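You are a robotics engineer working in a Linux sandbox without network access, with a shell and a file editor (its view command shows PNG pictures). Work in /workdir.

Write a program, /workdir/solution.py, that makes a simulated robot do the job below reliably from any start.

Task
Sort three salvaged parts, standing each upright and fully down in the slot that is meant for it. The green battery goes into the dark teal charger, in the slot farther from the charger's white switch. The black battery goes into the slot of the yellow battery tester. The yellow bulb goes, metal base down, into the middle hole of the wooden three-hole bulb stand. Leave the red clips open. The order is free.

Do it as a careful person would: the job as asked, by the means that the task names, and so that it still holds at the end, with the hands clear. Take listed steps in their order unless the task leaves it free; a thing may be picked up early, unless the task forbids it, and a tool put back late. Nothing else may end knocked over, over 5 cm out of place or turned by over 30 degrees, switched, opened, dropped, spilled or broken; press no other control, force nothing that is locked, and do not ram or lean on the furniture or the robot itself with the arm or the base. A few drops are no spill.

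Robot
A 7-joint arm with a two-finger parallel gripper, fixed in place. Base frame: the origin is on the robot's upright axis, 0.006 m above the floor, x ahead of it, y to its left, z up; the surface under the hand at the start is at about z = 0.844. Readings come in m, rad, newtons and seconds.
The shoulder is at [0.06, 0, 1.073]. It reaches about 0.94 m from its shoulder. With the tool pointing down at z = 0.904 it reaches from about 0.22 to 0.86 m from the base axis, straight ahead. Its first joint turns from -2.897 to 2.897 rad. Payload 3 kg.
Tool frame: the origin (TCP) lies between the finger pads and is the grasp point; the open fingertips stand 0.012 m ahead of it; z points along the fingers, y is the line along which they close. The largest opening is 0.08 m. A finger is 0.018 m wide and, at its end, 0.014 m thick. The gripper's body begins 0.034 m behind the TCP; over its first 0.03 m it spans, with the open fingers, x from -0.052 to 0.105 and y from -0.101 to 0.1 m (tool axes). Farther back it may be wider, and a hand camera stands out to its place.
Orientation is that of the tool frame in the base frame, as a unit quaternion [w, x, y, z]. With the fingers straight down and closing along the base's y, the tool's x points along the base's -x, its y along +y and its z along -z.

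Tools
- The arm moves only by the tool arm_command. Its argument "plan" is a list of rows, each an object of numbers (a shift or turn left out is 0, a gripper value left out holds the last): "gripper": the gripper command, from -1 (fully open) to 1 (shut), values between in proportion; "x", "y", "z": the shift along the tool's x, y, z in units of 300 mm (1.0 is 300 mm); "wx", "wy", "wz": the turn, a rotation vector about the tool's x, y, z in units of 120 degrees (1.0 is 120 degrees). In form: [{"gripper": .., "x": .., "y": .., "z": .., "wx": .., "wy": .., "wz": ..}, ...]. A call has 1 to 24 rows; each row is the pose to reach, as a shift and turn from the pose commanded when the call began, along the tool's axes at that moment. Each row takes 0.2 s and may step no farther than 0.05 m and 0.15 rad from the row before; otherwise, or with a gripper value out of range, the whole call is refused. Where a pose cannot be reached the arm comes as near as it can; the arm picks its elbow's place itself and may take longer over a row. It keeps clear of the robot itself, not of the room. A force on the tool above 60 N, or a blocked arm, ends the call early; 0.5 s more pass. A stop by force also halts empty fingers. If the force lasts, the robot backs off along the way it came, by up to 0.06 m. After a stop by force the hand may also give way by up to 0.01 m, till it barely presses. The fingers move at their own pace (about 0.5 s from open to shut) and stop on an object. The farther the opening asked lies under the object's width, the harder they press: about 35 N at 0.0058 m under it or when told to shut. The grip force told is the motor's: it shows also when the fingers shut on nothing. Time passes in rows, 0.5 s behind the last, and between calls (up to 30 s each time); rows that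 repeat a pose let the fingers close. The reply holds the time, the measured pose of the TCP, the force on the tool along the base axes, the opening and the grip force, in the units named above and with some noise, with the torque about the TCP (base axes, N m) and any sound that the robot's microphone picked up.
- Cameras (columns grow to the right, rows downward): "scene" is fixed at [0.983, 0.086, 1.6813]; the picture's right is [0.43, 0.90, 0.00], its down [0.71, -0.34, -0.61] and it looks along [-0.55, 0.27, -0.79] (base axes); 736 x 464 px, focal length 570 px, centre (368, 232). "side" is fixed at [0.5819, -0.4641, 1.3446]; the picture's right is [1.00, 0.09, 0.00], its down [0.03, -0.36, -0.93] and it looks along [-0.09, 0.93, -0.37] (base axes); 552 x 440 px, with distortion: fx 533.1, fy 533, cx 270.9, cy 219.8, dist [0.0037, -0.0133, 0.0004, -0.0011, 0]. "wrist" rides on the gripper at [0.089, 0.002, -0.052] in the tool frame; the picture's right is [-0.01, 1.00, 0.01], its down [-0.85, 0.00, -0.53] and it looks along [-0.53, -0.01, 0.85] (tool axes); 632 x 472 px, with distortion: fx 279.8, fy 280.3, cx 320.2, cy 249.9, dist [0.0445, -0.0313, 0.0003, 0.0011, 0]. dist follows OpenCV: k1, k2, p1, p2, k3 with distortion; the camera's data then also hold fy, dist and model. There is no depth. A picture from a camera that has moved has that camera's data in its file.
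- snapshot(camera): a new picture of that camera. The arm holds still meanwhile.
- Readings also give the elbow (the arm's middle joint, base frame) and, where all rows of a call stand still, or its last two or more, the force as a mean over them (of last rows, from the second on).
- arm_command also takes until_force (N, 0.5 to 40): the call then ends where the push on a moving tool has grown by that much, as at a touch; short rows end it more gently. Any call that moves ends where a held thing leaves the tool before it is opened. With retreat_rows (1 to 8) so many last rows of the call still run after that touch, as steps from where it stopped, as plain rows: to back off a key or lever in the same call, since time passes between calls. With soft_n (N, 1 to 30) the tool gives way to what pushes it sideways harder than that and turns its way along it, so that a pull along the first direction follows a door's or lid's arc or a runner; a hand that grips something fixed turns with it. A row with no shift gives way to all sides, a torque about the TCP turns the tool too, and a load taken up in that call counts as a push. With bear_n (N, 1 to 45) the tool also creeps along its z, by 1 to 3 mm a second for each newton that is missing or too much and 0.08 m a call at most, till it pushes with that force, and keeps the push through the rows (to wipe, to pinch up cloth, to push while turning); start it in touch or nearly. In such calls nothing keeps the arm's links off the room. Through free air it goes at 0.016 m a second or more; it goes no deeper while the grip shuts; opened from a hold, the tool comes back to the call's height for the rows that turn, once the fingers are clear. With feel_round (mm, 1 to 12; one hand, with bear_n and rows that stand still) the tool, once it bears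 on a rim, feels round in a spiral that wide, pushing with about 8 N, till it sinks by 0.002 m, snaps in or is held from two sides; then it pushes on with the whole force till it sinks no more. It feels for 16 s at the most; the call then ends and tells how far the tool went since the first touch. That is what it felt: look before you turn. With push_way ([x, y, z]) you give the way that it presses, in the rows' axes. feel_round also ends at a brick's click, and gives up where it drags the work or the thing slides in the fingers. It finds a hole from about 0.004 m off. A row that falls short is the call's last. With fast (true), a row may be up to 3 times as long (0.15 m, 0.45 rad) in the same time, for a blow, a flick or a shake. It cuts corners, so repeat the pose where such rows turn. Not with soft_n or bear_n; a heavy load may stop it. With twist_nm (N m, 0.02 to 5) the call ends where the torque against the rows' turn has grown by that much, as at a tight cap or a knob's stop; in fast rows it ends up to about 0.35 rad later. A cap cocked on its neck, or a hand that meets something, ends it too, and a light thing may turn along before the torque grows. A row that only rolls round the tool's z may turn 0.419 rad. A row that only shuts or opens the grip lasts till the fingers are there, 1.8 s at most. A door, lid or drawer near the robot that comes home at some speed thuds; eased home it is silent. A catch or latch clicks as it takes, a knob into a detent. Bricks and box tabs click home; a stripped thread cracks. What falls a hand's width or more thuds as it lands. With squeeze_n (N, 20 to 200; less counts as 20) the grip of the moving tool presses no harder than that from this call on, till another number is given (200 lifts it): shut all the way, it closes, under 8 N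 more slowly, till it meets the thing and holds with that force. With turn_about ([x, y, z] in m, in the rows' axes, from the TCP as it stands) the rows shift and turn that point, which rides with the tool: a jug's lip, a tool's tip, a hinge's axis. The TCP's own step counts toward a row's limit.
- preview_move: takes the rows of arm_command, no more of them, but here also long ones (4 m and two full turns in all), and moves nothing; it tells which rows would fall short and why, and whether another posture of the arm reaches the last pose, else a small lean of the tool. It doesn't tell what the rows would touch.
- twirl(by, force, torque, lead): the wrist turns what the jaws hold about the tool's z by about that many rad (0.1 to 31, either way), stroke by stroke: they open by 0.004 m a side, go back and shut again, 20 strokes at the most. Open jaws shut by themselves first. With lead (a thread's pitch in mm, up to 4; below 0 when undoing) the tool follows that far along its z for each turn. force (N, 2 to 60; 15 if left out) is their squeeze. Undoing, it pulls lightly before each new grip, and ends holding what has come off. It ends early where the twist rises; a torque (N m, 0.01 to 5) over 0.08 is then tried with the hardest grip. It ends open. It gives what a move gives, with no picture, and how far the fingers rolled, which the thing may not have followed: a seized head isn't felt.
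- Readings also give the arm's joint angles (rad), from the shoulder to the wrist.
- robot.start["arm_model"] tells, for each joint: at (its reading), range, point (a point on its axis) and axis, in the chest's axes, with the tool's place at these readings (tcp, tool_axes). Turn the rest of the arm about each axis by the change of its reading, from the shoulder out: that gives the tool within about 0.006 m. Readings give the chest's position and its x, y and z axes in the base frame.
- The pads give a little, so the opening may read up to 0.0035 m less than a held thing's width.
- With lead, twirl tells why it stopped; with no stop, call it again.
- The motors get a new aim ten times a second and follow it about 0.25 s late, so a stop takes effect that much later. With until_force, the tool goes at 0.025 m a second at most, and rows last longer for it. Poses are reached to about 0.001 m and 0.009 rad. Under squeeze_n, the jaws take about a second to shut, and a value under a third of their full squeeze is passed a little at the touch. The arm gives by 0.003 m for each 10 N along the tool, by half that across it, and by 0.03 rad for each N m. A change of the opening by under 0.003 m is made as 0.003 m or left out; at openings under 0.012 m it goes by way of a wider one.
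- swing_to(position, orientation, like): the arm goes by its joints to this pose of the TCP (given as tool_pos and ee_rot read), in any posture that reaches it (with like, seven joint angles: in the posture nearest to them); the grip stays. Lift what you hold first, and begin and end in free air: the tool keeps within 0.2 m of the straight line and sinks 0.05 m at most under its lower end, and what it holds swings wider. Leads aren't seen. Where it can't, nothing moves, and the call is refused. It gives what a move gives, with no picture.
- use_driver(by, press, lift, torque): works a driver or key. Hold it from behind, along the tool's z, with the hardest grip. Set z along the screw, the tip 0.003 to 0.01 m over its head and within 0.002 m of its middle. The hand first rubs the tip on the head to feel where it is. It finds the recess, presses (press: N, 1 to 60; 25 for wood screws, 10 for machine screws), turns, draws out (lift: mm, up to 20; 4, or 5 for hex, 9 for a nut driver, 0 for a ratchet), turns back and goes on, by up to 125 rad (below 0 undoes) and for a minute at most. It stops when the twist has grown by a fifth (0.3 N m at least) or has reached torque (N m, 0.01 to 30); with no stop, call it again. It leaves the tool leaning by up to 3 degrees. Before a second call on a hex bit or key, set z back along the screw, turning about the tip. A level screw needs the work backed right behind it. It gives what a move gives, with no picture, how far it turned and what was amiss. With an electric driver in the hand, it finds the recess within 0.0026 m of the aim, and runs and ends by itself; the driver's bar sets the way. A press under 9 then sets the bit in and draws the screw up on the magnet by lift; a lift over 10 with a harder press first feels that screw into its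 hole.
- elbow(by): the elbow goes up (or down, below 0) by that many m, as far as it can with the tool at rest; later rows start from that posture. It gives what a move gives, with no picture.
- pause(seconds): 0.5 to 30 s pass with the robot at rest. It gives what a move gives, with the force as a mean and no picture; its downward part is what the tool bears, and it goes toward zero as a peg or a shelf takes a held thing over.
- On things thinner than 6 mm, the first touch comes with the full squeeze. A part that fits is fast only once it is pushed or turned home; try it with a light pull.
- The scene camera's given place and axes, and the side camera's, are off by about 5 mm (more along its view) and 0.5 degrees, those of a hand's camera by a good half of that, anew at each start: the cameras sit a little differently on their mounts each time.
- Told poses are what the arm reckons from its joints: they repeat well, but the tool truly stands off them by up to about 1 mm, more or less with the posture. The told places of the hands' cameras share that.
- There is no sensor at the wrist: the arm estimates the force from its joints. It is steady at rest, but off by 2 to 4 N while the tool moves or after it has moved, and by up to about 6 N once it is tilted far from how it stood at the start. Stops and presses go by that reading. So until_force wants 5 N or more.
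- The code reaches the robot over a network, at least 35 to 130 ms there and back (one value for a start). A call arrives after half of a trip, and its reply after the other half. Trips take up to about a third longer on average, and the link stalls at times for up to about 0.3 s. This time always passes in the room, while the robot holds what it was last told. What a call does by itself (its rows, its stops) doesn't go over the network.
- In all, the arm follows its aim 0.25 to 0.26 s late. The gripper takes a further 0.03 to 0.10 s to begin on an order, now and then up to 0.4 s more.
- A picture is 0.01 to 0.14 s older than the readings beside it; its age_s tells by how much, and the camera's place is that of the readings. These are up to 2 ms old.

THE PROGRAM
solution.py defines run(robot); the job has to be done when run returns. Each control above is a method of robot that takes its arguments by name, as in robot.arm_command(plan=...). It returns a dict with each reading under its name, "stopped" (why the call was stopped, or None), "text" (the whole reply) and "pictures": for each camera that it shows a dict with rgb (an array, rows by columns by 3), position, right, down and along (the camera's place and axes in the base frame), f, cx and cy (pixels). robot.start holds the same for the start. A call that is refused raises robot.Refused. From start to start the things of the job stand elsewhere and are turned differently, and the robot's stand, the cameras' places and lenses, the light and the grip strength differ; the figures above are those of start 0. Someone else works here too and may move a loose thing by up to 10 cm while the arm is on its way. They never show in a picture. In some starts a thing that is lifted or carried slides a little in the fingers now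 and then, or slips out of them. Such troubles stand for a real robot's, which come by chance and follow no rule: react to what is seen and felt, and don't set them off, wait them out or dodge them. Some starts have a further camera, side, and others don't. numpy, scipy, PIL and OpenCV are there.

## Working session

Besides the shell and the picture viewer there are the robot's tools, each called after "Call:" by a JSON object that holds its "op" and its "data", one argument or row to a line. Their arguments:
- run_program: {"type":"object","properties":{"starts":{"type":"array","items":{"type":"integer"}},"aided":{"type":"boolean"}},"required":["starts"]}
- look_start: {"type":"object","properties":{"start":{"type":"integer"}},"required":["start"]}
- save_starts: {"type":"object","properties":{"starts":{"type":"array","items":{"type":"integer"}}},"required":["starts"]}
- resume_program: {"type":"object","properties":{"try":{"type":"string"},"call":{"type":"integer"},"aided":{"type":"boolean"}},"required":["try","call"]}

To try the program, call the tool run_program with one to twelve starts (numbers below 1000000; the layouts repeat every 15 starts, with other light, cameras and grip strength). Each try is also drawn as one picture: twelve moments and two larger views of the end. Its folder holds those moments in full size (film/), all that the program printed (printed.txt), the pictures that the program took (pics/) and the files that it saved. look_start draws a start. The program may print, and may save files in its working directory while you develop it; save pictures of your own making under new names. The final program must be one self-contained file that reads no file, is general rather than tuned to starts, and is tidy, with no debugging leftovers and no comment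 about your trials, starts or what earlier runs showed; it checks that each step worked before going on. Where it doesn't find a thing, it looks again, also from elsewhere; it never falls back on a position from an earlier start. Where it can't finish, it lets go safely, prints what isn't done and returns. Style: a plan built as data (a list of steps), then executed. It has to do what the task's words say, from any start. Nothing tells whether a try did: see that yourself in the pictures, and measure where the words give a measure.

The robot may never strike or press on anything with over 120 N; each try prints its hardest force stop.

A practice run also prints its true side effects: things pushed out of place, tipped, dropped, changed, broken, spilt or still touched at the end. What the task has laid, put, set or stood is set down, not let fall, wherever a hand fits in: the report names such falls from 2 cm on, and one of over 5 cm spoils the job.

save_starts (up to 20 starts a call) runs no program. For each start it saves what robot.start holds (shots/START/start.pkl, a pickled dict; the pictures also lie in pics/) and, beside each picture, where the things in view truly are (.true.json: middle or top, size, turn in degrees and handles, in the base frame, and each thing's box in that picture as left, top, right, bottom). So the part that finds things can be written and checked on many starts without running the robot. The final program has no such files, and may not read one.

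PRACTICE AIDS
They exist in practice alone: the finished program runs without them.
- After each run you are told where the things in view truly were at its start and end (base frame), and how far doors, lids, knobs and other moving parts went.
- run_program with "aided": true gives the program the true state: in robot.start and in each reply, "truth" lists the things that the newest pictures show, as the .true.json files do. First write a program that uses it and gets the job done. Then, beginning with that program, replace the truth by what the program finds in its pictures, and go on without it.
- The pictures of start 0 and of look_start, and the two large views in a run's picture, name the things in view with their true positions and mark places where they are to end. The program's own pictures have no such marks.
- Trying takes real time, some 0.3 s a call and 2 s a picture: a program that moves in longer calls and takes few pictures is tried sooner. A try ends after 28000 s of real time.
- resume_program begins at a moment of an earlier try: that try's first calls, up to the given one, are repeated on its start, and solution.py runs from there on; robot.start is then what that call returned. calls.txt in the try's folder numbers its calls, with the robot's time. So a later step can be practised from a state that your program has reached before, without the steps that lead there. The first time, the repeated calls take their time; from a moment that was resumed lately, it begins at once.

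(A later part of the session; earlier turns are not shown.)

Call:
{"op": "run_program", "data": {
  "starts": [1,2,3,4,5,6,7,8,9,10,11,12],
  "aided": true
}}

```text
start 1: the program ran to its end; ended at 57 s after 59 calls; force stops 0; side effects: none; picture: runs/006_start1/film.png
truly, at the start (base frame, m): rechargeable battery middle [0.575, 0.301, 0.887], turned -164.0 degrees; left charger slot top [0.822, 0.41, 0.891], turned -85.0 degrees; alkaline battery middle [0.589, 0.37, 0.887], turned -31.0 degrees; battery tester slot top [0.448, 0.086, 0.885], turned -98.0 degrees; light bulb middle [0.857, 0.027, 0.95], turned -85.0 degrees; middle bulb stand hole top [0.612, 0.107, 0.869], turned -94.0 degrees; battery tester clip middle [0.47, 0.083, 0.953], turned to 100.0 degrees (shut 0.0, open 100.0); light bulb middle [0.616, 0.172, 0.922], turned -94.0 degrees; battery tray middle [0.565, 0.371, 0.867], turned -78.0 degrees; battery tester button middle [0.373, 0.096, 0.888], slid to -0.0 (shut 0.0, open 0.003); battery tester middle [0.413, 0.09, 0.896], turned -98.0 degrees; light bulb middle [0.608, 0.041, 0.922], turned -94.0 degrees; used battery box middle [0.683, 0.453, 0.893], turned -85.0 degrees; bulb stand middle [0.612, 0.107, 0.874], turned -94.0 degrees
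truly, at the end (base frame, m): rechargeable battery middle [0.822, 0.41, 0.917], turned -148.0 degrees; left charger slot top [0.822, 0.41, 0.891], turned -85.0 degrees; alkaline battery middle [0.589, 0.37, 0.887], turned -31.0 degrees; battery tester slot top [0.448, 0.086, 0.885], turned -98.0 degrees; light bulb middle [0.857, 0.027, 0.95], turned -85.0 degrees; middle bulb stand hole top [0.612, 0.107, 0.869], turned -94.0 degrees; eight millimetre hex bolt middle [0.935, -0.055, 1.194], turned 48.0 degrees; wooden dowel middle [0.927, 0.026, 1.254], turned -71.0 degrees; blue cabinet drawer in the fifth row and fifth col middle [0.961, 0.015, 1.19], slid to 0.0 (shut 0.0, open 0.095); coat button middle [0.92, 0.106, 1.242], turned -88.0 degrees; brass bush middle [0.935, -0.055, 1.245], turned -54.0 degrees; blue cabinet drawer in the fifth row and fourth co middle [0.954, 0.095, 1.19], slid to -0.0 (shut 0.0, open 0.095); wooden dowel middle [0.95, -0.001, 1.254], turned -71.0 degrees; blue cabinet drawer in the fourth row and fifth co middle [0.961, 0.015, 1.25], slid to 0.0 (shut 0.0, open 0.095); blue cabinet drawer in the fifth row and sixth col middle [0.968, -0.066, 1.19], slid to 0.0 (shut 0.0, open 0.095); eight millimetre hex bolt middle [0.927, 0.026, 1.314], turned -173.0 degrees
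truly, parts that move: battery tester clip turns from 0 (shut) to 100 (open) degrees: 100 at the start, 100 to 100 on the way, 100 at the end; battery tester button slides from 0 (shut) to 3 (open) mm: -0 at the start, -0 to -0 on the way, -0 at the end; battery charger switch turns from -12 (shut) to 12 (open) degrees: -12 at the start, -12 to -12 on the way, -12 at the end; right charger clip turns from 0 (shut) to 100 (open) degrees: 100 at the start, 100 to 100 on the way, 100 at the end; left charger clip turns from 0 (shut) to 100 (open) degrees: 100 at the start, 100 to 100 on the way, 100 at the end; blue cabinet drawer in the fifth row and first col slides from 0 (shut) to 95 (open) mm: 0 at the start, 0 to 0 on the way, 0 at the end; blue cabinet drawer in the fifth row and fifth col slides from 0 (shut) to 95 (open) mm: 0 at the start, 0 to 0 on the way, 0 at the end; blue cabinet drawer in the fifth row and sixth col slides from 0 (shut) to 95 (open) mm: 0 at the start, 0 to 0 on the way, 0 at the end
trouble ('alkaline battery', 'battery tester slot') no ik
trouble () no route

start 2: the program ran to its end; ended at 60 s after 59 calls; force stops 0; side effects: none; picture: runs/006_start2/film.png
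truly, at the start (base frame, m): rechargeable battery middle [0.298, 0.562, 0.883], turned -74.0 degrees; left charger slot top [0.432, 0.803, 0.888], turned -42.0 degrees; alkaline battery middle [0.359, 0.588, 0.883], turned -137.0 degrees; battery tester slot top [0.369, 0.321, 0.882], turned -31.0 degrees; light bulb middle [0.717, 0.544, 0.947], turned -42.0 degrees; middle bulb stand hole top [0.479, 0.433, 0.865], turned -48.0 degrees; battery tester clip middle [0.38, 0.34, 0.95], turned to 100.0 degrees (shut 0.0, open 100.0); light bulb middle [0.523, 0.384, 0.919], turned -48.0 degrees; game disc middle [0.615, 0.284, 0.876], turned -42.0 degrees; disc rest middle [0.615, 0.284, 0.865], turned -42.0 degrees; battery tester button middle [0.33, 0.256, 0.885], slid to -0.0 (shut 0.0, open 0.003); battery tester middle [0.351, 0.29, 0.893], turned -31.0 degrees; game disc middle [0.73, 0.18, 0.876], turned 8.0 degrees; disc rest middle [0.73, 0.18, 0.865], turned -42.0 degrees; light bulb middle [0.434, 0.482, 0.919], turned -48.0 degrees; bulb stand middle [0.479, 0.433, 0.871], turned -48.0 degrees
truly, at the end (base frame, m): rechargeable battery middle [0.432, 0.803, 0.917], turned -74.0 degrees; left charger slot top [0.432, 0.803, 0.888], turned -42.0 degrees; alkaline battery middle [0.324, 0.563, 0.865], turned -27.0 degrees; battery tester slot top [0.369, 0.321, 0.882], turned -31.0 degrees; light bulb middle [0.717, 0.544, 0.947], turned -42.0 degrees; middle bulb stand hole top [0.479, 0.433, 0.865], turned -48.0 degrees; blue cabinet drawer in the fifth row and fifth col middle [0.802, 0.605, 1.186], slid to 0.0 (shut 0.0, open 0.095); blue cabinet drawer in the fifth row and fourth co middle [0.742, 0.66, 1.186], slid to 0.0 (shut 0.0, open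 0.095); blue cabinet drawer in the fourth row and fifth co middle [0.802, 0.605, 1.246], slid to 0.0 (shut 0.0, open 0.095); blue cabinet drawer in the fifth row and sixth col middle [0.862, 0.551, 1.186], slid to 0.0 (shut 0.0, open 0.095); blue cabinet drawer in the fourth row and fourth c middle [0.742, 0.66, 1.246], slid to 0.0 (shut 0.0, open 0.095); light bulb middle [0.523, 0.384, 0.919], turned -48.0 degrees; blue cabinet drawer in the fifth row and third col middle [0.682, 0.714, 1.186], slid to 0.0 (shut 0.0, open 0.095); blue cabinet drawer in the fourth row and third co middle [0.682, 0.714, 1.246], slid to 0.0 (shut 0.0, open 0.095); blue cabinet drawer in the third row and fourth co middle [0.742, 0.66, 1.306], slid to 0.0 (shut 0.0, open 0.095); bulb tester switch middle [0.775, 0.497, 0.9], turned to -12.0 degrees (shut -12.0, open 12.0)
truly, parts that move: battery tester clip turns from 0 (shut) to 100 (open) degrees: 100 at the start, 100 to 100 on the way, 100 at the end; battery tester button slides from 0 (shut) to 3 (open) mm: -0 at the start, -0 to -0 on the way, -0 at the end; battery charger switch turns from -12 (shut) to 12 (open) degrees: -12 at the start, -12 to -12 on the way, -12 at the end; right charger clip turns from 0 (shut) to 100 (open) degrees: 100 at the start, 100 to 100 on the way, 100 at the end; left charger clip turns from 0 (shut) to 100 (open) degrees: 100 at the start, 100 to 100 on the way, 100 at the end; top left bench drawer slides from 0 (shut) to 560 (open) mm: 0 at the start, 0 to 0 on the way, 0 at the end; blue cabinet drawer in the fifth row and first col slides from 0 (shut) to 95 (open) mm: 0 at the start, 0 to 0 on the way, 0 at the end; blue cabinet drawer in the fifth row and fifth col slides from 0 (shut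) to 95 (open) mm: 0 at the start, 0 to 0 on the way, 0 at the end
trouble ('alkaline battery', 'battery tester slot') no ik
trouble () no route

start 3: the program ran to its end; ended at 80 s after 74 calls; force stops 0; side effects: none; picture: runs/006_start3/film.png
truly, at the start (base frame, m): rechargeable battery middle [0.601, 0.135, 0.877], turned -48.0 degrees; left charger slot top [0.832, 0.107, 0.882], turned -90.0 degrees; alkaline battery middle [0.601, -0.005, 0.877], turned 86.0 degrees; battery tester slot top [0.437, -0.167, 0.876], turned -77.0 degrees; light bulb middle [0.831, -0.278, 0.941], turned -90.0 degrees; middle bulb stand hole top [0.599, -0.167, 0.859], turned -106.0 degrees; battery tester clip middle [0.458, -0.163, 0.944], turned to 100.0 degrees (shut 0.0, open 100.0); battery tester button middle [0.363, -0.184, 0.879], slid to -0.0 (shut 0.0, open 0.003); battery tester middle [0.402, -0.175, 0.887], turned -77.0 degrees; light bulb middle [0.581, -0.231, 0.913], turned -106.0 degrees; game disc middle [0.571, -0.377, 0.87], turned -90.0 degrees; disc rest middle [0.571, -0.377, 0.858], turned -90.0 degrees; light bulb middle [0.617, -0.104, 0.913], turned -106.0 degrees; bulb stand middle [0.599, -0.167, 0.865], turned -106.0 degrees; game disc middle [0.571, -0.532, 0.87], turned -40.0 degrees; disc rest middle [0.571, -0.532, 0.858], turned -90.0 degrees
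truly, at the end (base frame, m): rechargeable battery middle [0.832, 0.106, 0.907], turned -45.0 degrees; left charger slot top [0.832, 0.107, 0.882], turned -90.0 degrees; alkaline battery middle [0.436, -0.167, 0.901], turned 129.0 degrees; battery tester slot top [0.437, -0.168, 0.876], turned -77.0 degrees; light bulb middle [0.831, -0.278, 0.941], turned -90.0 degrees; middle bulb stand hole top [0.599, -0.167, 0.859], turned -106.0 degrees; blue cabinet drawer in the fifth row and fourth co middle [0.934, -0.218, 1.18], slid to 0.0 (shut 0.0, open 0.095); light bulb middle [0.581, -0.231, 0.913], turned -106.0 degrees; blue cabinet drawer in the fifth row and third col middle [0.934, -0.137, 1.18], slid to 0.0 (shut 0.0, open 0.095); light bulb middle [0.617, -0.104, 0.913], turned -106.0 degrees; blue cabinet drawer in the fifth row and fifth col middle [0.934, -0.299, 1.18], slid to 0.0 (shut 0.0, open 0.095); blue cabinet drawer in the fourth row and fourth c middle [0.934, -0.218, 1.24], slid to 0.0 (shut 0.0, open 0.095); blue cabinet drawer in the fourth row and third co middle [0.934, -0.137, 1.24], slid to 0.0 (shut 0.0, open 0.095); blue cabinet drawer in the fourth row and fifth co middle [0.934, -0.299, 1.24], slid to -0.0 (shut 0.0, open 0.095); blue cabinet drawer in the fifth row and second co middle [0.934, -0.056, 1.18], slid to 0.0 (shut 0.0, open 0.095); blue cabinet drawer in the fifth row and sixth col middle [0.934, -0.38, 1.18], slid to 0.0 (shut 0.0, open 0.095)
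truly, parts that move: battery tester clip turns from 0 (shut) to 100 (open) degrees: 100 at the start, 100 to 100 on the way, 100 at the end; battery tester button slides from 0 (shut) to 3 (open) mm: -0 at the start, -0 to -0 on the way, -0 at the end; left charger clip turns from 0 (shut) to 100 (open) degrees: 100 at the start, 100 to 100 on the way, 100 at the end; right charger clip turns from 0 (shut) to 100 (open) degrees: 100 at the start, 100 to 100 on the way, 100 at the end; battery charger switch turns from -12 (shut) to 12 (open) degrees: -12 at the start, -12 to -12 on the way, -12 at the end; top left bench drawer slides from 0 (shut) to 560 (open) mm: 0 at the start, 0 to 0 on the way, 0 at the end; blue cabinet drawer in the fifth row and first col slides from 0 (shut) to 95 (open) mm: 0 at the start, 0 to 0 on the way, 0 at the end; blue cabinet drawer in the fifth row and second co slides from 0 (shut) to 95 (open) mm: 0 at the start, 0 to 0 on the way, 0 at the end
trouble () no route

start 4: the program ran to its end; ended at 65 s after 59 calls; force stops 0; side effects: none; picture: runs/006_start4/film.png
truly, at the start (base frame, m): rechargeable battery middle [0.571, 0.282, 0.879], turned 52.0 degrees; left charger slot top [0.85, 0.258, 0.884], turned -87.0 degrees; alkaline battery middle [0.548, 0.161, 0.879], turned 83.0 degrees; battery tester slot top [0.454, -0.045, 0.878], turned -86.0 degrees; light bulb middle [0.867, -0.126, 0.943], turned -87.0 degrees; middle bulb stand hole top [0.628, -0.019, 0.861], turned -95.0 degrees; battery tray middle [0.593, 0.222, 0.86], turned -91.0 degrees; light bulb middle [0.634, 0.047, 0.915], turned -95.0 degrees; battery tester clip middle [0.476, -0.043, 0.946], turned to 100.0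 degrees (shut 0.0, open 100.0); used battery box middle [0.713, 0.307, 0.884], turned -87.0 degrees; battery tester button middle [0.378, -0.05, 0.881], slid to -0.0 (shut 0.0, open 0.003); battery tester middle [0.418, -0.047, 0.889], turned -86.0 degrees; bulb stand middle [0.628, -0.019, 0.867], turned -95.0 degrees; light bulb middle [0.622, -0.084, 0.915], turned -95.0 degrees; right charger clip middle [0.873, 0.219, 0.952], turned to 100.0 degrees (shut 0.0, open 100.0); battery charger middle [0.832, 0.213, 0.892], turned -87.0 degrees
truly, at the end (base frame, m): rechargeable battery middle [0.85, 0.258, 0.909], turned 68.0 degrees; left charger slot top [0.85, 0.258, 0.884], turned -87.0 degrees; alkaline battery middle [0.537, 0.198, 0.861], turned 179.0 degrees; battery tester slot top [0.454, -0.045, 0.878], turned -86.0 degrees; light bulb middle [0.867, -0.126, 0.943], turned -87.0 degrees; middle bulb stand hole top [0.628, -0.019, 0.861], turned -95.0 degrees; five millimetre hex bolt middle [0.933, -0.05, 1.178], turned 12.0 degrees; eight millimetre hex bolt middle [0.941, -0.212, 1.185], turned 46.0 degrees; wooden dowel middle [0.937, -0.131, 1.246], turned -73.0 degrees; blue cabinet drawer in the fifth row and fifth col middle [0.97, -0.143, 1.182], slid to 0.0 (shut 0.0, open 0.095); blue cabinet drawer in the fifth row and fourth co middle [0.967, -0.062, 1.182], slid to 0.0 (shut 0.0, open 0.095); brass bush middle [0.941, -0.212, 1.238], turned -56.0 degrees; hex nut middle [0.93, 0.031, 1.174], turned -5.0 degrees; blue cabinet drawer in the fourth row and fifth co middle [0.97, -0.143, 1.242], slid to 0.0 (shut 0.0, open 0.095); blue cabinet drawer in the fourth row and fourth c middle [0.967, -0.062, 1.242], slid to 0.0 (shut 0.0, open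 0.095); eight millimetre hex bolt middle [0.937, -0.131, 1.305], turned -175.0 degrees
truly, parts that move: battery tester clip turns from 0 (shut) to 100 (open) degrees: 100 at the start, 100 to 100 on the way, 100 at the end; battery tester button slides from 0 (shut) to 3 (open) mm: -0 at the start, -0 to -0 on the way, -0 at the end; right charger clip turns from 0 (shut) to 100 (open) degrees: 100 at the start, 100 to 100 on the way, 100 at the end; left charger clip turns from 0 (shut) to 100 (open) degrees: 100 at the start, 100 to 100 on the way, 100 at the end; battery charger switch turns from -12 (shut) to 12 (open) degrees: -12 at the start, -12 to -12 on the way, -12 at the end; blue cabinet drawer in the fifth row and first col slides from 0 (shut) to 95 (open) mm: 0 at the start, 0 to 0 on the way, 0 at the end; blue cabinet drawer in the fifth row and second co slides from 0 (shut) to 95 (open) mm: 0 at the start, 0 to 0 on the way, 0 at the end; blue cabinet drawer in the fifth row and fifth col slides from 0 (shut) to 95 (open) mm: 0 at the start, 0 to 0 on the way, 0 at the end
trouble ('alkaline battery', 'battery tester slot') no ik
trouble () no route

start 5: the program ran to its end; ended at 47 s after 37 calls; force stops 0; side effects: none; picture: runs/006_start5/film.png
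truly, at the start (base frame, m): rechargeable battery middle [0.489, -0.308, 0.886], turned -58.0 degrees; left charger slot top [0.689, -0.529, 0.89], turned -137.0 degrees; alkaline battery middle [0.524, -0.252, 0.886], turned -169.0 degrees; battery tester slot top [0.226, -0.413, 0.884], turned -124.0 degrees; light bulb middle [0.405, -0.79, 0.949], turned -137.0 degrees; middle bulb stand hole top [0.337, -0.539, 0.868], turned -140.0 degrees; battery tester clip middle [0.243, -0.425, 0.953], turned to 100.0 degrees (shut 0.0, open 100.0); battery tester button middle [0.163, -0.37, 0.887], slid to -0.0 (shut 0.0, open 0.003); battery tester middle [0.196, -0.393, 0.895], turned -124.0 degrees; light bulb middle [0.388, -0.496, 0.921], turned -140.0 degrees; light bulb middle [0.286, -0.581, 0.921], turned -140.0 degrees; bulb stand middle [0.337, -0.539, 0.873], turned -140.0 degrees; battery tray middle [0.504, -0.353, 0.866], turned -131.0 degrees; game disc middle [0.156, -0.666, 0.878], turned -137.0 degrees
truly, at the end (base frame, m): rechargeable battery middle [0.489, -0.308, 0.886], turned -58.0 degrees; left charger slot top [0.689, -0.529, 0.89], turned -137.0 degrees; alkaline battery middle [0.525, -0.252, 0.886], turned -172.0 degrees; battery tester slot top [0.226, -0.413, 0.884], turned -124.0 degrees; light bulb middle [0.405, -0.79, 0.949], turned -137.0 degrees; middle bulb stand hole top [0.337, -0.539, 0.868], turned -140.0 degrees; coat button middle [0.507, -0.791, 1.241], turned -140.0 degrees; light bulb middle [0.286, -0.581, 0.921], turned -140.0 degrees; blue cabinet drawer in the fifth row and fourth co middle [0.519, -0.825, 1.189], slid to 0.0 (shut 0.0, open 0.095); wooden dowel middle [0.447, -0.846, 1.251], turned -123.0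 degrees; wooden bead middle [0.567, -0.737, 1.244], turned -157.0 degrees; blue cabinet drawer in the fifth row and third col middle [0.579, -0.77, 1.189], slid to 0.0 (shut 0.0, open 0.095); blue cabinet drawer in the fifth row and fifth col middle [0.459, -0.88, 1.189], slid to 0.0 (shut 0.0, open 0.095); blue cabinet drawer in the fourth row and fourth c middle [0.519, -0.825, 1.249], slid to 0.0 (shut 0.0, open 0.095); light bulb middle [0.388, -0.496, 0.921], turned -140.0 degrees; spare drawer knob middle [0.626, -0.682, 1.187], turned -72.0 degrees
truly, parts that move: battery tester clip turns from 0 (shut) to 100 (open) degrees: 100 at the start, 100 to 100 on the way, 100 at the end; battery tester button slides from 0 (shut) to 3 (open) mm: -0 at the start, -0 to -0 on the way, -0 at the end; left charger clip turns from 0 (shut) to 100 (open) degrees: 100 at the start, 100 to 100 on the way, 100 at the end; battery charger switch turns from -12 (shut) to 12 (open) degrees: -12 at the start, -12 to -12 on the way, -12 at the end; right charger clip turns from 0 (shut) to 100 (open) degrees: 100 at the start, 100 to 100 on the way, 100 at the end; blue cabinet drawer in the fifth row and fifth col slides from 0 (shut) to 95 (open) mm: 0 at the start, 0 to 0 on the way, 0 at the end; blue cabinet drawer in the fifth row and fourth co slides from 0 (shut) to 95 (open) mm: 0 at the start, 0 to 0 on the way, 0 at the end; bulb tester switch turns from -12 (shut) to 12 (open) degrees: -12 at the start, -12 to -12 on the way, -12 at the end
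trouble ('rechargeable battery', 'left charger slot') no route
trouble ('alkaline battery', 'battery tester slot') lift stopped in row 3: the held thing left the tool; the commanded pose is now the measured one
trouble () no route

start 6: the program ran to its end; ended at 53 s after 46 calls; force stops 0; side effects: none; picture: runs/006_start6/film.png
truly, at the start (base frame, m): rechargeable battery middle [0.621, 0.237, 0.876], turned 73.0 degrees; left charger slot top [0.857, 0.325, 0.881], turned -88.0 degrees; alkaline battery middle [0.559, 0.332, 0.876], turned 104.0 degrees; battery tester slot top [0.449, 0.037, 0.875], turned -81.0 degrees; light bulb middle [0.868, -0.06, 0.94], turned -88.0 degrees; middle bulb stand hole top [0.617, 0.044, 0.858], turned -71.0 degrees
truly, at the end (base frame, m): rechargeable battery middle [0.621, 0.236, 0.876], turned 65.0 degrees; left charger slot top [0.857, 0.325, 0.881], turned -88.0 degrees; alkaline battery middle [0.559, 0.331, 0.876], turned 105.0 degrees; battery tester slot top [0.449, 0.037, 0.875], turned -81.0 degrees; light bulb middle [0.868, -0.06, 0.94], turned -88.0 degrees; middle bulb stand hole top [0.617, 0.044, 0.858], turned -71.0 degrees; eight millimetre hex bolt middle [0.941, -0.146, 1.182], turned 45.0 degrees; wooden dowel middle [0.939, -0.065, 1.242], turned -74.0 degrees; blue cabinet drawer in the fifth row and fifth col middle [0.972, -0.078, 1.179], slid to 0.0 (shut 0.0, open 0.095); blue cabinet drawer in the fifth row and fourth co middle [0.969, 0.003, 1.179], slid to 0.0 (shut 0.0, open 0.095); wooden dowel middle [0.959, -0.093, 1.242], turned -74.0 degrees; blue cabinet drawer in the fourth row and fifth co middle [0.972, -0.078, 1.239], slid to 0.0 (shut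 0.0, open 0.095); blue cabinet drawer in the fifth row and sixth col middle [0.974, -0.159, 1.179], slid to 0.0 (shut 0.0, open 0.095); eight millimetre hex bolt middle [0.939, -0.065, 1.302], turned -176.0 degrees; blue cabinet drawer in the fourth row and fourth c middle [0.969, 0.003, 1.239], slid to 0.0 (shut 0.0, open 0.095); light bulb middle [0.638, -0.018, 0.912], turned -71.0 degrees
truly, parts that move: battery tester clip turns from 0 (shut) to 100 (open) degrees: 100 at the start, 100 to 100 on the way, 100 at the end; battery charger switch turns from -12 (shut) to 12 (open) degrees: -12 at the start, -12 to -12 on the way, -12 at the end; right charger clip turns from 0 (shut) to 100 (open) degrees: 100 at the start, 100 to 100 on the way, 100 at the end; left charger clip turns from 0 (shut) to 100 (open) degrees: 100 at the start, 100 to 100 on the way, 100 at the end; top left bench drawer slides from 0 (shut) to 560 (open) mm: 0 at the start, 0 to 0 on the way, 0 at the end; battery tester button slides from 0 (shut) to 3 (open) mm: -0 at the start, -0 to -0 on the way, -0 at the end; blue cabinet drawer in the fifth row and fifth col slides from 0 (shut) to 95 (open) mm: 0 at the start, 0 to 0 on the way, 0 at the end; blue cabinet drawer in the fifth row and sixth col slides from 0 (shut) to 95 (open) mm: 0 at the start, 0 to 0 on the way, 0 at the end
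trouble ('rechargeable battery', 'left charger slot') lift stopped in row 3: the held thing left the tool; the commanded pose is now the measured one
trouble ('alkaline battery', 'battery tester slot') no ik
trouble () no route

start 7: the program ran to its end; ended at 63 s after 60 calls; force stops 0; side effects: none; picture: runs/006_start7/film.png
truly, at the start (base frame, m): rechargeable battery middle [0.653, -0.171, 0.885], turned 95.0 degrees; left charger slot top [0.772, -0.386, 0.889], turned -136.0 degrees; alkaline battery middle [0.531, -0.179, 0.885], turned 24.0 degrees; battery tester slot top [0.28, -0.289, 0.883], turned -137.0 degrees; light bulb middle [0.496, -0.654, 0.948], turned -136.0 degrees; middle bulb stand hole top [0.399, -0.408, 0.867], turned -135.0 degrees; battery tester clip middle [0.295, -0.305, 0.951], turned to 100.0 degrees (shut 0.0, open 100.0); light bulb middle [0.446, -0.361, 0.92], turned -135.0 degrees; battery tester button middle [0.229, -0.233, 0.886], slid to -0.0 (shut 0.0, open 0.003); battery tray middle [0.569, -0.219, 0.865], turned -126.0 degrees; battery tester middle [0.256, -0.263, 0.894], turned -137.0 degrees; light bulb middle [0.352, -0.454, 0.92], turned -135.0 degrees; bulb stand middle [0.399, -0.408, 0.872], turned -135.0 degrees
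truly, at the end (base frame, m): rechargeable battery middle [0.773, -0.386, 0.915], turned 96.0 degrees; left charger slot top [0.772, -0.386, 0.889], turned -136.0 degrees; alkaline battery middle [0.523, -0.222, 0.866], turned -16.0 degrees; battery tester slot top [0.28, -0.289, 0.883], turned -137.0 degrees; light bulb middle [0.496, -0.654, 0.948], turned -136.0 degrees; middle bulb stand hole top [0.399, -0.408, 0.867], turned -135.0 degrees; blue cabinet drawer in the fifth row and fifth col middle [0.552, -0.743, 1.188], slid to 0.0 (shut 0.0, open 0.095); blue cabinet drawer in the fifth row and fourth co middle [0.61, -0.686, 1.188], slid to 0.0 (shut 0.0, open 0.095); blue cabinet drawer in the fourth row and fifth co middle [0.552, -0.743, 1.248], slid to 0.0 (shut 0.0, open 0.095); blue cabinet drawer in the fourth row and fourth c middle [0.61, -0.686, 1.248], slid to 0.0 (shut 0.0, open 0.095); blue cabinet drawer in the fifth row and sixth col middle [0.494, -0.799, 1.188], slid to 0.0 (shut 0.0, open 0.095); light bulb middle [0.352, -0.454, 0.92], turned -135.0 degrees; wooden bead middle [0.656, -0.597, 1.243], turned -156.0 degrees; blue cabinet drawer in the fifth row and third col middle [0.668, -0.63, 1.188], slid to 0.0 (shut 0.0, open 0.095); blue cabinet drawer in the fourth row and sixth co middle [0.494, -0.799, 1.248], slid to 0.0 (shut 0.0, open 0.095); ten millimetre hex bolt middle [0.481, -0.766, 1.312], turned 153.0 degrees
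truly, parts that move: battery tester clip turns from 0 (shut) to 100 (open) degrees: 100 at the start, 100 to 100 on the way, 100 at the end; battery tester button slides from 0 (shut) to 3 (open) mm: -0 at the start, -0 to -0 on the way, -0 at the end; left charger clip turns from 0 (shut) to 100 (open) degrees: 100 at the start, 100 to 100 on the way, 100 at the end; right charger clip turns from 0 (shut) to 100 (open) degrees: 100 at the start, 100 to 100 on the way, 100 at the end; battery charger switch turns from -12 (shut) to 12 (open) degrees: -12 at the start, -12 to -12 on the way, -12 at the end; top left bench drawer slides from 0 (shut) to 560 (open) mm: 0 at the start, 0 to 0 on the way, 0 at the end; blue cabinet drawer in the fifth row and fifth col slides from 0 (shut) to 95 (open) mm: 0 at the start, 0 to 0 on the way, 0 at the end; blue cabinet drawer in the fifth row and sixth col slides from 0 (shut) to 95 (open) mm: 0 at the start, 0 to 0 on the way, 0 at the end
trouble ('alkaline battery', 'battery tester slot') no ik
trouble () no route

start 8: the program ran to its end; ended at 62 s after 59 calls; force stops 0; side effects: none; picture: runs/006_start8/film.png
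truly, at the start (base frame, m): rechargeable battery middle [0.539, 0.123, 0.889], turned -13.0 degrees; left charger slot top [0.801, 0.274, 0.893], turned -83.0 degrees; alkaline battery middle [0.513, 0.237, 0.889], turned -87.0 degrees; battery tester slot top [0.432, -0.063, 0.887], turned -83.0 degrees; light bulb middle [0.846, -0.108, 0.952], turned -83.0 degrees; middle bulb stand hole top [0.59, -0.036, 0.871], turned -78.0 degrees; battery tester clip middle [0.453, -0.06, 0.956], turned to 100.0 degrees (shut 0.0, open 100.0); battery tester button middle [0.357, -0.072, 0.89], slid to -0.0 (shut 0.0, open 0.003); battery tester middle [0.396, -0.067, 0.898], turned -83.0 degrees; light bulb middle [0.604, -0.101, 0.924], turned -78.0 degrees; game disc middle [0.6, -0.238, 0.882], turned -83.0 degrees; disc rest middle [0.6, -0.238, 0.87], turned -83.0 degrees; game disc middle [0.618, -0.392, 0.882], turned -33.0 degrees; disc rest middle [0.618, -0.392, 0.87], turned -83.0 degrees; light bulb middle [0.576, 0.028, 0.924], turned -78.0 degrees; bulb stand middle [0.59, -0.036, 0.876], turned -78.0 degrees
truly, at the end (base frame, m): rechargeable battery middle [0.802, 0.274, 0.919], turned 10.0 degrees; left charger slot top [0.801, 0.274, 0.893], turned -83.0 degrees; alkaline battery middle [0.514, 0.237, 0.889], turned -87.0 degrees; battery tester slot top [0.432, -0.063, 0.887], turned -83.0 degrees; light bulb middle [0.846, -0.108, 0.952], turned -83.0 degrees; middle bulb stand hole top [0.59, -0.036, 0.871], turned -78.0 degrees; wooden dowel middle [0.917, -0.107, 1.256], turned -69.0 degrees; eight millimetre hex bolt middle [0.926, -0.188, 1.195], turned 50.0 degrees; blue cabinet drawer in the fifth row and fifth col middle [0.951,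 -0.117, 1.192], slid to 0.0 (shut 0.0, open 0.095); blue cabinet drawer in the fifth row and fourth co middle [0.941, -0.037, 1.192], slid to 0.0 (shut 0.0, open 0.095); brass bush middle [0.926, -0.188, 1.247], turned -52.0 degrees; wooden dowel middle [0.94, -0.133, 1.256], turned -69.0 degrees; blue cabinet drawer in the fourth row and fifth co middle [0.951, -0.117, 1.252], slid to 0.0 (shut 0.0, open 0.095); blue cabinet drawer in the fourth row and fourth c middle [0.941, -0.037, 1.252], slid to 0.0 (shut 0.0, open 0.095); eight millimetre hex bolt middle [0.917, -0.107, 1.315], turned -171.0 degrees; blue cabinet drawer in the fifth row and sixth col middle [0.961, -0.198, 1.192], slid to 0.0 (shut 0.0, open 0.095)
truly, parts that move: battery tester clip turns from 0 (shut) to 100 (open) degrees: 100 at the start, 100 to 100 on the way, 100 at the end; battery tester button slides from 0 (shut) to 3 (open) mm: -0 at the start, -0 to -0 on the way, -0 at the end; battery charger switch turns from -12 (shut) to 12 (open) degrees: -12 at the start, -12 to -12 on the way, -12 at the end; top left bench drawer slides from 0 (shut) to 560 (open) mm: 0 at the start, 0 to 0 on the way, 0 at the end; right charger clip turns from 0 (shut) to 100 (open) degrees: 100 at the start, 100 to 100 on the way, 100 at the end; left charger clip turns from 0 (shut) to 100 (open) degrees: 100 at the start, 100 to 100 on the way, 100 at the end; blue cabinet drawer in the fifth row and first col slides from 0 (shut) to 95 (open) mm: 0 at the start, 0 to 0 on the way, 0 at the end; blue cabinet drawer in the fifth row and second co slides from 0 (shut) to 95 (open) mm: 0 at the start, 0 to 0 on the way, 0 at the end
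trouble ('alkaline battery', 'battery tester slot') no ik
trouble () no route

start 9: the program ran to its end; ended at 104 s after 97 calls; force stops 0; side effects: none; picture: runs/006_start9/film.png
truly, at the start (base frame, m): rechargeable battery middle [0.442, 0.438, 0.888], turned 24.0 degrees; left charger slot top [0.643, 0.6, 0.893], turned -51.0 degrees; alkaline battery middle [0.516, 0.395, 0.888], turned -47.0 degrees; battery tester slot top [0.51, 0.137, 0.887], turned -37.0 degrees; light bulb middle [0.887, 0.303, 0.952], turned -51.0 degrees; middle bulb stand hole top [0.641, 0.238, 0.87], turned -63.0 degrees; battery tray middle [0.457, 0.417, 0.869], turned -57.0 degrees; used battery box middle [0.503, 0.557, 0.895], turned -51.0 degrees; light bulb middle [0.611, 0.297, 0.924], turned -63.0 degrees; left charger clip middle [0.659, 0.614, 0.961], turned to 100.0 degrees (shut 0.0, open 100.0); battery tester clip middle [0.523, 0.155, 0.955], turned to 100.0 degrees (shut 0.0, open 100.0); right charger clip middle [0.685, 0.583, 0.961], turned to 100.0 degrees (shut 0.0, open 100.0)
truly, at the end (base frame, m): rechargeable battery middle [0.643, 0.6, 0.918], turned 39.0 degrees; left charger slot top [0.643, 0.6, 0.893], turned -51.0 degrees; alkaline battery middle [0.51, 0.138, 0.912], turned -19.0 degrees; battery tester slot top [0.511, 0.137, 0.887], turned -37.0 degrees; light bulb middle [0.642, 0.238, 0.924], turned -44.0 degrees; middle bulb stand hole top [0.641, 0.238, 0.87], turned -63.0 degrees; light bulb middle [0.67, 0.179, 0.924], turned -63.0 degrees; light bulb middle [0.611, 0.297, 0.924], turned -63.0 degrees; battery tester clip middle [0.523, 0.155, 0.955], turned to 100.0 degrees (shut 0.0, open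 100.0); bulb stand middle [0.641, 0.238, 0.876], turned -63.0 degrees; battery tester middle [0.489, 0.108, 0.898], turned -37.0 degrees; battery tester button middle [0.465, 0.076, 0.89], slid to -0.0 (shut 0.0, open 0.003); game disc middle [0.75, 0.061, 0.881], turned -51.0 degrees; disc rest middle [0.75, 0.061, 0.869], turned -51.0 degrees; battery tray middle [0.457, 0.417, 0.869], turned -57.0 degrees; bulb tester middle [0.899, 0.273, 0.892], turned -51.0 degrees
truly, parts that move: left charger clip turns from 0 (shut) to 100 (open) degrees: 100 at the start, 100 to 100 on the way, 100 at the end; battery tester clip turns from 0 (shut) to 100 (open) degrees: 100 at the start, 100 to 100 on the way, 100 at the end; right charger clip turns from 0 (shut) to 100 (open) degrees: 100 at the start, 100 to 100 on the way, 100 at the end; battery charger switch turns from -12 (shut) to 12 (open) degrees: -12 at the start, -12 to -12 on the way, -12 at the end; top left bench drawer slides from 0 (shut) to 560 (open) mm: 0 at the start, 0 to 0 on the way, 0 at the end; blue cabinet drawer in the fifth row and first col slides from 0 (shut) to 95 (open) mm: 0 at the start, 0 to 0 on the way, 0 at the end; blue cabinet drawer in the fifth row and second co slides from 0 (shut) to 95 (open) mm: 0 at the start, 0 to 0 on the way, 0 at the end; battery tester button slides from 0 (shut) to 3 (open) mm: -0 at the start, -0 to -0 on the way, -0 at the end

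start 10: the program ran to its end; ended at 80 s after 72 calls; force stops 0; side effects: none; picture: runs/006_start10/film.png
truly, at the start (base frame, m): rechargeable battery middle [0.584, -0.036, 0.879], turned 119.0 degrees; left charger slot top [0.832, 0.047, 0.884], turned -93.0 degrees; alkaline battery middle [0.584, 0.114, 0.879], turned -35.0 degrees; battery tester slot top [0.421, -0.217, 0.878], turned -81.0 degrees; light bulb middle [0.814, -0.337, 0.943], turned -93.0 degrees; middle bulb stand hole top [0.58, -0.224, 0.861], turned -75.0 degrees; battery tester clip middle [0.442, -0.213, 0.946], turned to 100.0 degrees (shut 0.0, open 100.0); light bulb middle [0.563, -0.16, 0.915], turned -75.0 degrees; light bulb middle [0.597, -0.288, 0.915], turned -75.0 degrees; battery tester button middle [0.346, -0.229, 0.881], slid to -0.0 (shut 0.0, open 0.003); battery tester middle [0.385, -0.223, 0.889], turned -81.0 degrees; bulb stand middle [0.58, -0.224, 0.867], turned -75.0 degrees; game disc middle [0.55, -0.425, 0.871], turned -93.0 degrees; disc rest middle [0.55, -0.425, 0.86], turned -93.0 degrees; battery tray middle [0.573, 0.042, 0.86], turned -80.0 degrees; game disc middle [0.543, -0.58, 0.871], turned -43.0 degrees
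truly, at the end (base frame, m): rechargeable battery middle [0.831, 0.046, 0.909], turned -165.0 degrees; left charger slot top [0.832, 0.047, 0.884], turned -93.0 degrees; alkaline battery middle [0.421, -0.218, 0.903], turned -23.0 degrees; battery tester slot top [0.421, -0.217, 0.878], turned -81.0 degrees; light bulb middle [0.814, -0.337, 0.943], turned -93.0 degrees; middle bulb stand hole top [0.58, -0.224, 0.861], turned -75.0 degrees; spare drawer knob middle [0.895, -0.105, 1.181], turned -28.0 degrees; wooden bead middle [0.891, -0.186, 1.237], turned -113.0 degrees; blue cabinet drawer in the fifth row and third col middle [0.924, -0.202, 1.182], slid to 0.0 (shut 0.0, open 0.095); blue cabinet drawer in the fifth row and fourth co middle [0.92, -0.283, 1.182], slid to 0.0 (shut 0.0, open 0.095); blue cabinet drawer in the fifth row and second co middle [0.927, -0.121, 1.182], slid to 0.0 (shut 0.0, open 0.095); cork middle [0.895, -0.105, 1.24], turned -130.0 degrees; light bulb middle [0.597, -0.288, 0.915], turned -75.0 degrees; blue cabinet drawer in the fourth row and third co middle [0.924, -0.202, 1.242], slid to 0.0 (shut 0.0, open 0.095); light bulb middle [0.563, -0.16, 0.915], turned -75.0 degrees; blue cabinet drawer in the fourth row and fourth c middle [0.92, -0.283, 1.242], slid to 0.0 (shut 0.0, open 0.095)
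truly, parts that move: battery tester clip turns from 0 (shut) to 100 (open) degrees: 100 at the start, 100 to 100 on the way, 100 at the end; battery tester button slides from 0 (shut) to 3 (open) mm: -0 at the start, -0 to -0 on the way, -0 at the end; battery charger switch turns from -12 (shut) to 12 (open) degrees: -12 at the start, -12 to -12 on the way, -12 at the end; right charger clip turns from 0 (shut) to 100 (open) degrees: 100 at the start, 100 to 100 on the way, 100 at the end; left charger clip turns from 0 (shut) to 100 (open) degrees: 100 at the start, 100 to 100 on the way, 100 at the end; top left bench drawer slides from 0 (shut) to 560 (open) mm: 0 at the start, 0 to 0 on the way, 0 at the end; blue cabinet drawer in the fifth row and first col slides from 0 (shut) to 95 (open) mm: 0 at the start, 0 to 0 on the way, 0 at the end; blue cabinet drawer in the fifth row and second co slides from 0 (shut) to 95 (open) mm: 0 at the start, 0 to 0 on the way, 0 at the end
trouble () no route

start 11: the program ran to its end; ended at 69 s after 62 calls; force stops 0; side effects: none; picture: runs/006_start11/film.png
truly, at the start (base frame, m): rechargeable battery middle [0.543, 0.127, 0.871], turned -59.0 degrees; left charger slot top [0.831, 0.197, 0.876], turned -89.0 degrees; alkaline battery middle [0.584, 0.114, 0.871], turned 111.0 degrees; battery tester slot top [0.438, -0.104, 0.87], turned -94.0 degrees; light bulb middle [0.84, -0.188, 0.935], turned -89.0 degrees; middle bulb stand hole top [0.609, -0.085, 0.853], turned -70.0 degrees; battery tray middle [0.583, 0.153, 0.852], turned -69.0 degrees; light bulb middle [0.586, -0.023, 0.907], turned -70.0 degrees; used battery box middle [0.695, 0.249, 0.878], turned -89.0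 degrees; battery tester clip middle [0.459, -0.105, 0.938], turned to 100.0 degrees (shut 0.0, open 100.0); battery tester button middle [0.362, -0.099, 0.873], slid to -0.0 (shut 0.0, open 0.003); battery tester middle [0.402, -0.101, 0.881], turned -94.0 degrees
truly, at the end (base frame, m): 
truly, parts that move: battery tester clip turns from 0 (shut) to 100 (open) degrees: 100 at the start, 100 to 100 on the way, 100 at the end; battery tester button slides from 0 (shut) to 3 (open) mm: -0 at the start, -0 to -0 on the way, -0 at the end; battery charger switch turns from -12 (shut) to 12 (open) degrees: -12 at the start, -12 to -12 on the way, -12 at the end; top left bench drawer slides from 0 (shut) to 560 (open) mm: 0 at the start, 0 to 0 on the way, 0 at the end; right charger clip turns from 0 (shut) to 100 (open) degrees: 100 at the start, 100 to 100 on the way, 100 at the end; left charger clip turns from 0 (shut) to 100 (open) degrees: 100 at the start, 100 to 100 on the way, 100 at the end; blue cabinet drawer in the fifth row and first col slides from 0 (shut) to 95 (open) mm: 0 at the start, 0 to 0 on the way, 0 at the end; blue cabinet drawer in the fifth row and second co slides from 0 (shut) to 95 (open) mm: 0 at the start, 0 to 0 on the way, 0 at the end
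trouble ('alkaline battery', 'battery tester slot') no ik
trouble () no route

start 12: the program ran to its end; ended at 76 s after 74 calls; force stops 0; side effects: none; picture: runs/006_start12/film.png
truly, at the start (base frame, m): rechargeable battery middle [0.598, 0.182, 0.884], turned -148.0 degrees; left charger slot top [0.825, 0.159, 0.889], turned -85.0 degrees; alkaline battery middle [0.525, 0.107, 0.884], turned 22.0 degrees; battery tester slot top [0.455, -0.155, 0.883], turned -82.0 degrees; light bulb middle [0.858, -0.225, 0.948], turned -85.0 degrees; middle bulb stand hole top [0.606, -0.149, 0.866], turned -66.0 degrees; battery tester clip middle [0.476, -0.152, 0.951], turned to 100.0 degrees (shut 0.0, open 100.0); light bulb middle [0.579, -0.088, 0.92], turned -66.0 degrees; battery tester button middle [0.38, -0.166, 0.886], slid to -0.0 (shut 0.0, open 0.003); battery tester middle [0.419, -0.161, 0.894], turned -82.0 degrees; battery tray middle [0.575, 0.12, 0.865], turned -85.0 degrees; bulb stand middle [0.606, -0.149, 0.872], turned -66.0 degrees; light bulb middle [0.633, -0.209, 0.92], turned -66.0 degrees; used battery box middle [0.686, 0.202, 0.889], turned -85.0 degrees
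truly, at the end (base frame, m): rechargeable battery middle [0.826, 0.16, 0.914], turned -147.0 degrees; left charger slot top [0.825, 0.159, 0.889], turned -85.0 degrees; alkaline battery middle [0.455, -0.154, 0.908], turned 22.0 degrees; battery tester slot top [0.455, -0.155, 0.883], turned -82.0 degrees; light bulb middle [0.858, -0.225, 0.948], turned -85.0 degrees; middle bulb stand hole top [0.606, -0.149, 0.866], turned -66.0 degrees; spare drawer knob middle [0.908, 0.016, 1.187], turned -20.0 degrees; wooden bead middle [0.915, -0.065, 1.242], turned -105.0 degrees; blue cabinet drawer in the fifth row and third col middle [0.949, -0.076, 1.187], slid to 0.0 (shut 0.0, open 0.095); blue cabinet drawer in the fifth row and fourth co middle [0.956, -0.157, 1.187], slid to 0.0 (shut 0.0, open 0.095); blue cabinet drawer in the fifth row and second co middle [0.942, 0.005, 1.187], slid to 0.0 (shut 0.0, open 0.095); cork middle [0.908, 0.016, 1.245], turned -122.0 degrees; light bulb middle [0.633, -0.209, 0.92], turned -66.0 degrees; blue cabinet drawer in the fourth row and third co middle [0.949, -0.076, 1.247], slid to 0.0 (shut 0.0, open 0.095); light bulb middle [0.579, -0.088, 0.92], turned -66.0 degrees; blue cabinet drawer in the fourth row and fourth c middle [0.956, -0.157, 1.247], slid to 0.0 (shut 0.0, open 0.095)
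truly, parts that move: battery tester clip turns from 0 (shut) to 100 (open) degrees: 100 at the start, 100 to 100 on the way, 100 at the end; battery tester button slides from 0 (shut) to 3 (open) mm: -0 at the start, -0 to -0 on the way, -0 at the end; left charger clip turns from 0 (shut) to 100 (open) degrees: 100 at the start, 100 to 100 on the way, 100 at the end; right charger clip turns from 0 (shut) to 100 (open) degrees: 100 at the start, 100 to 100 on the way, 100 at the end; battery charger switch turns from -12 (shut) to 12 (open) degrees: -12 at the start, -12 to -12 on the way, -12 at the end; top left bench drawer slides from 0 (shut) to 560 (open) mm: 0 at the start, 0 to 0 on the way, 0 at the end; blue cabinet drawer in the fifth row and first col slides from 0 (shut) to 95 (open) mm: 0 at the start, 0 to 0 on the way, 0 at the end; blue cabinet drawer in the fifth row and second co slides from 0 (shut) to 95 (open) mm: 0 at the start, 0 to 0 on the way, 0 at the end
trouble () no route
```

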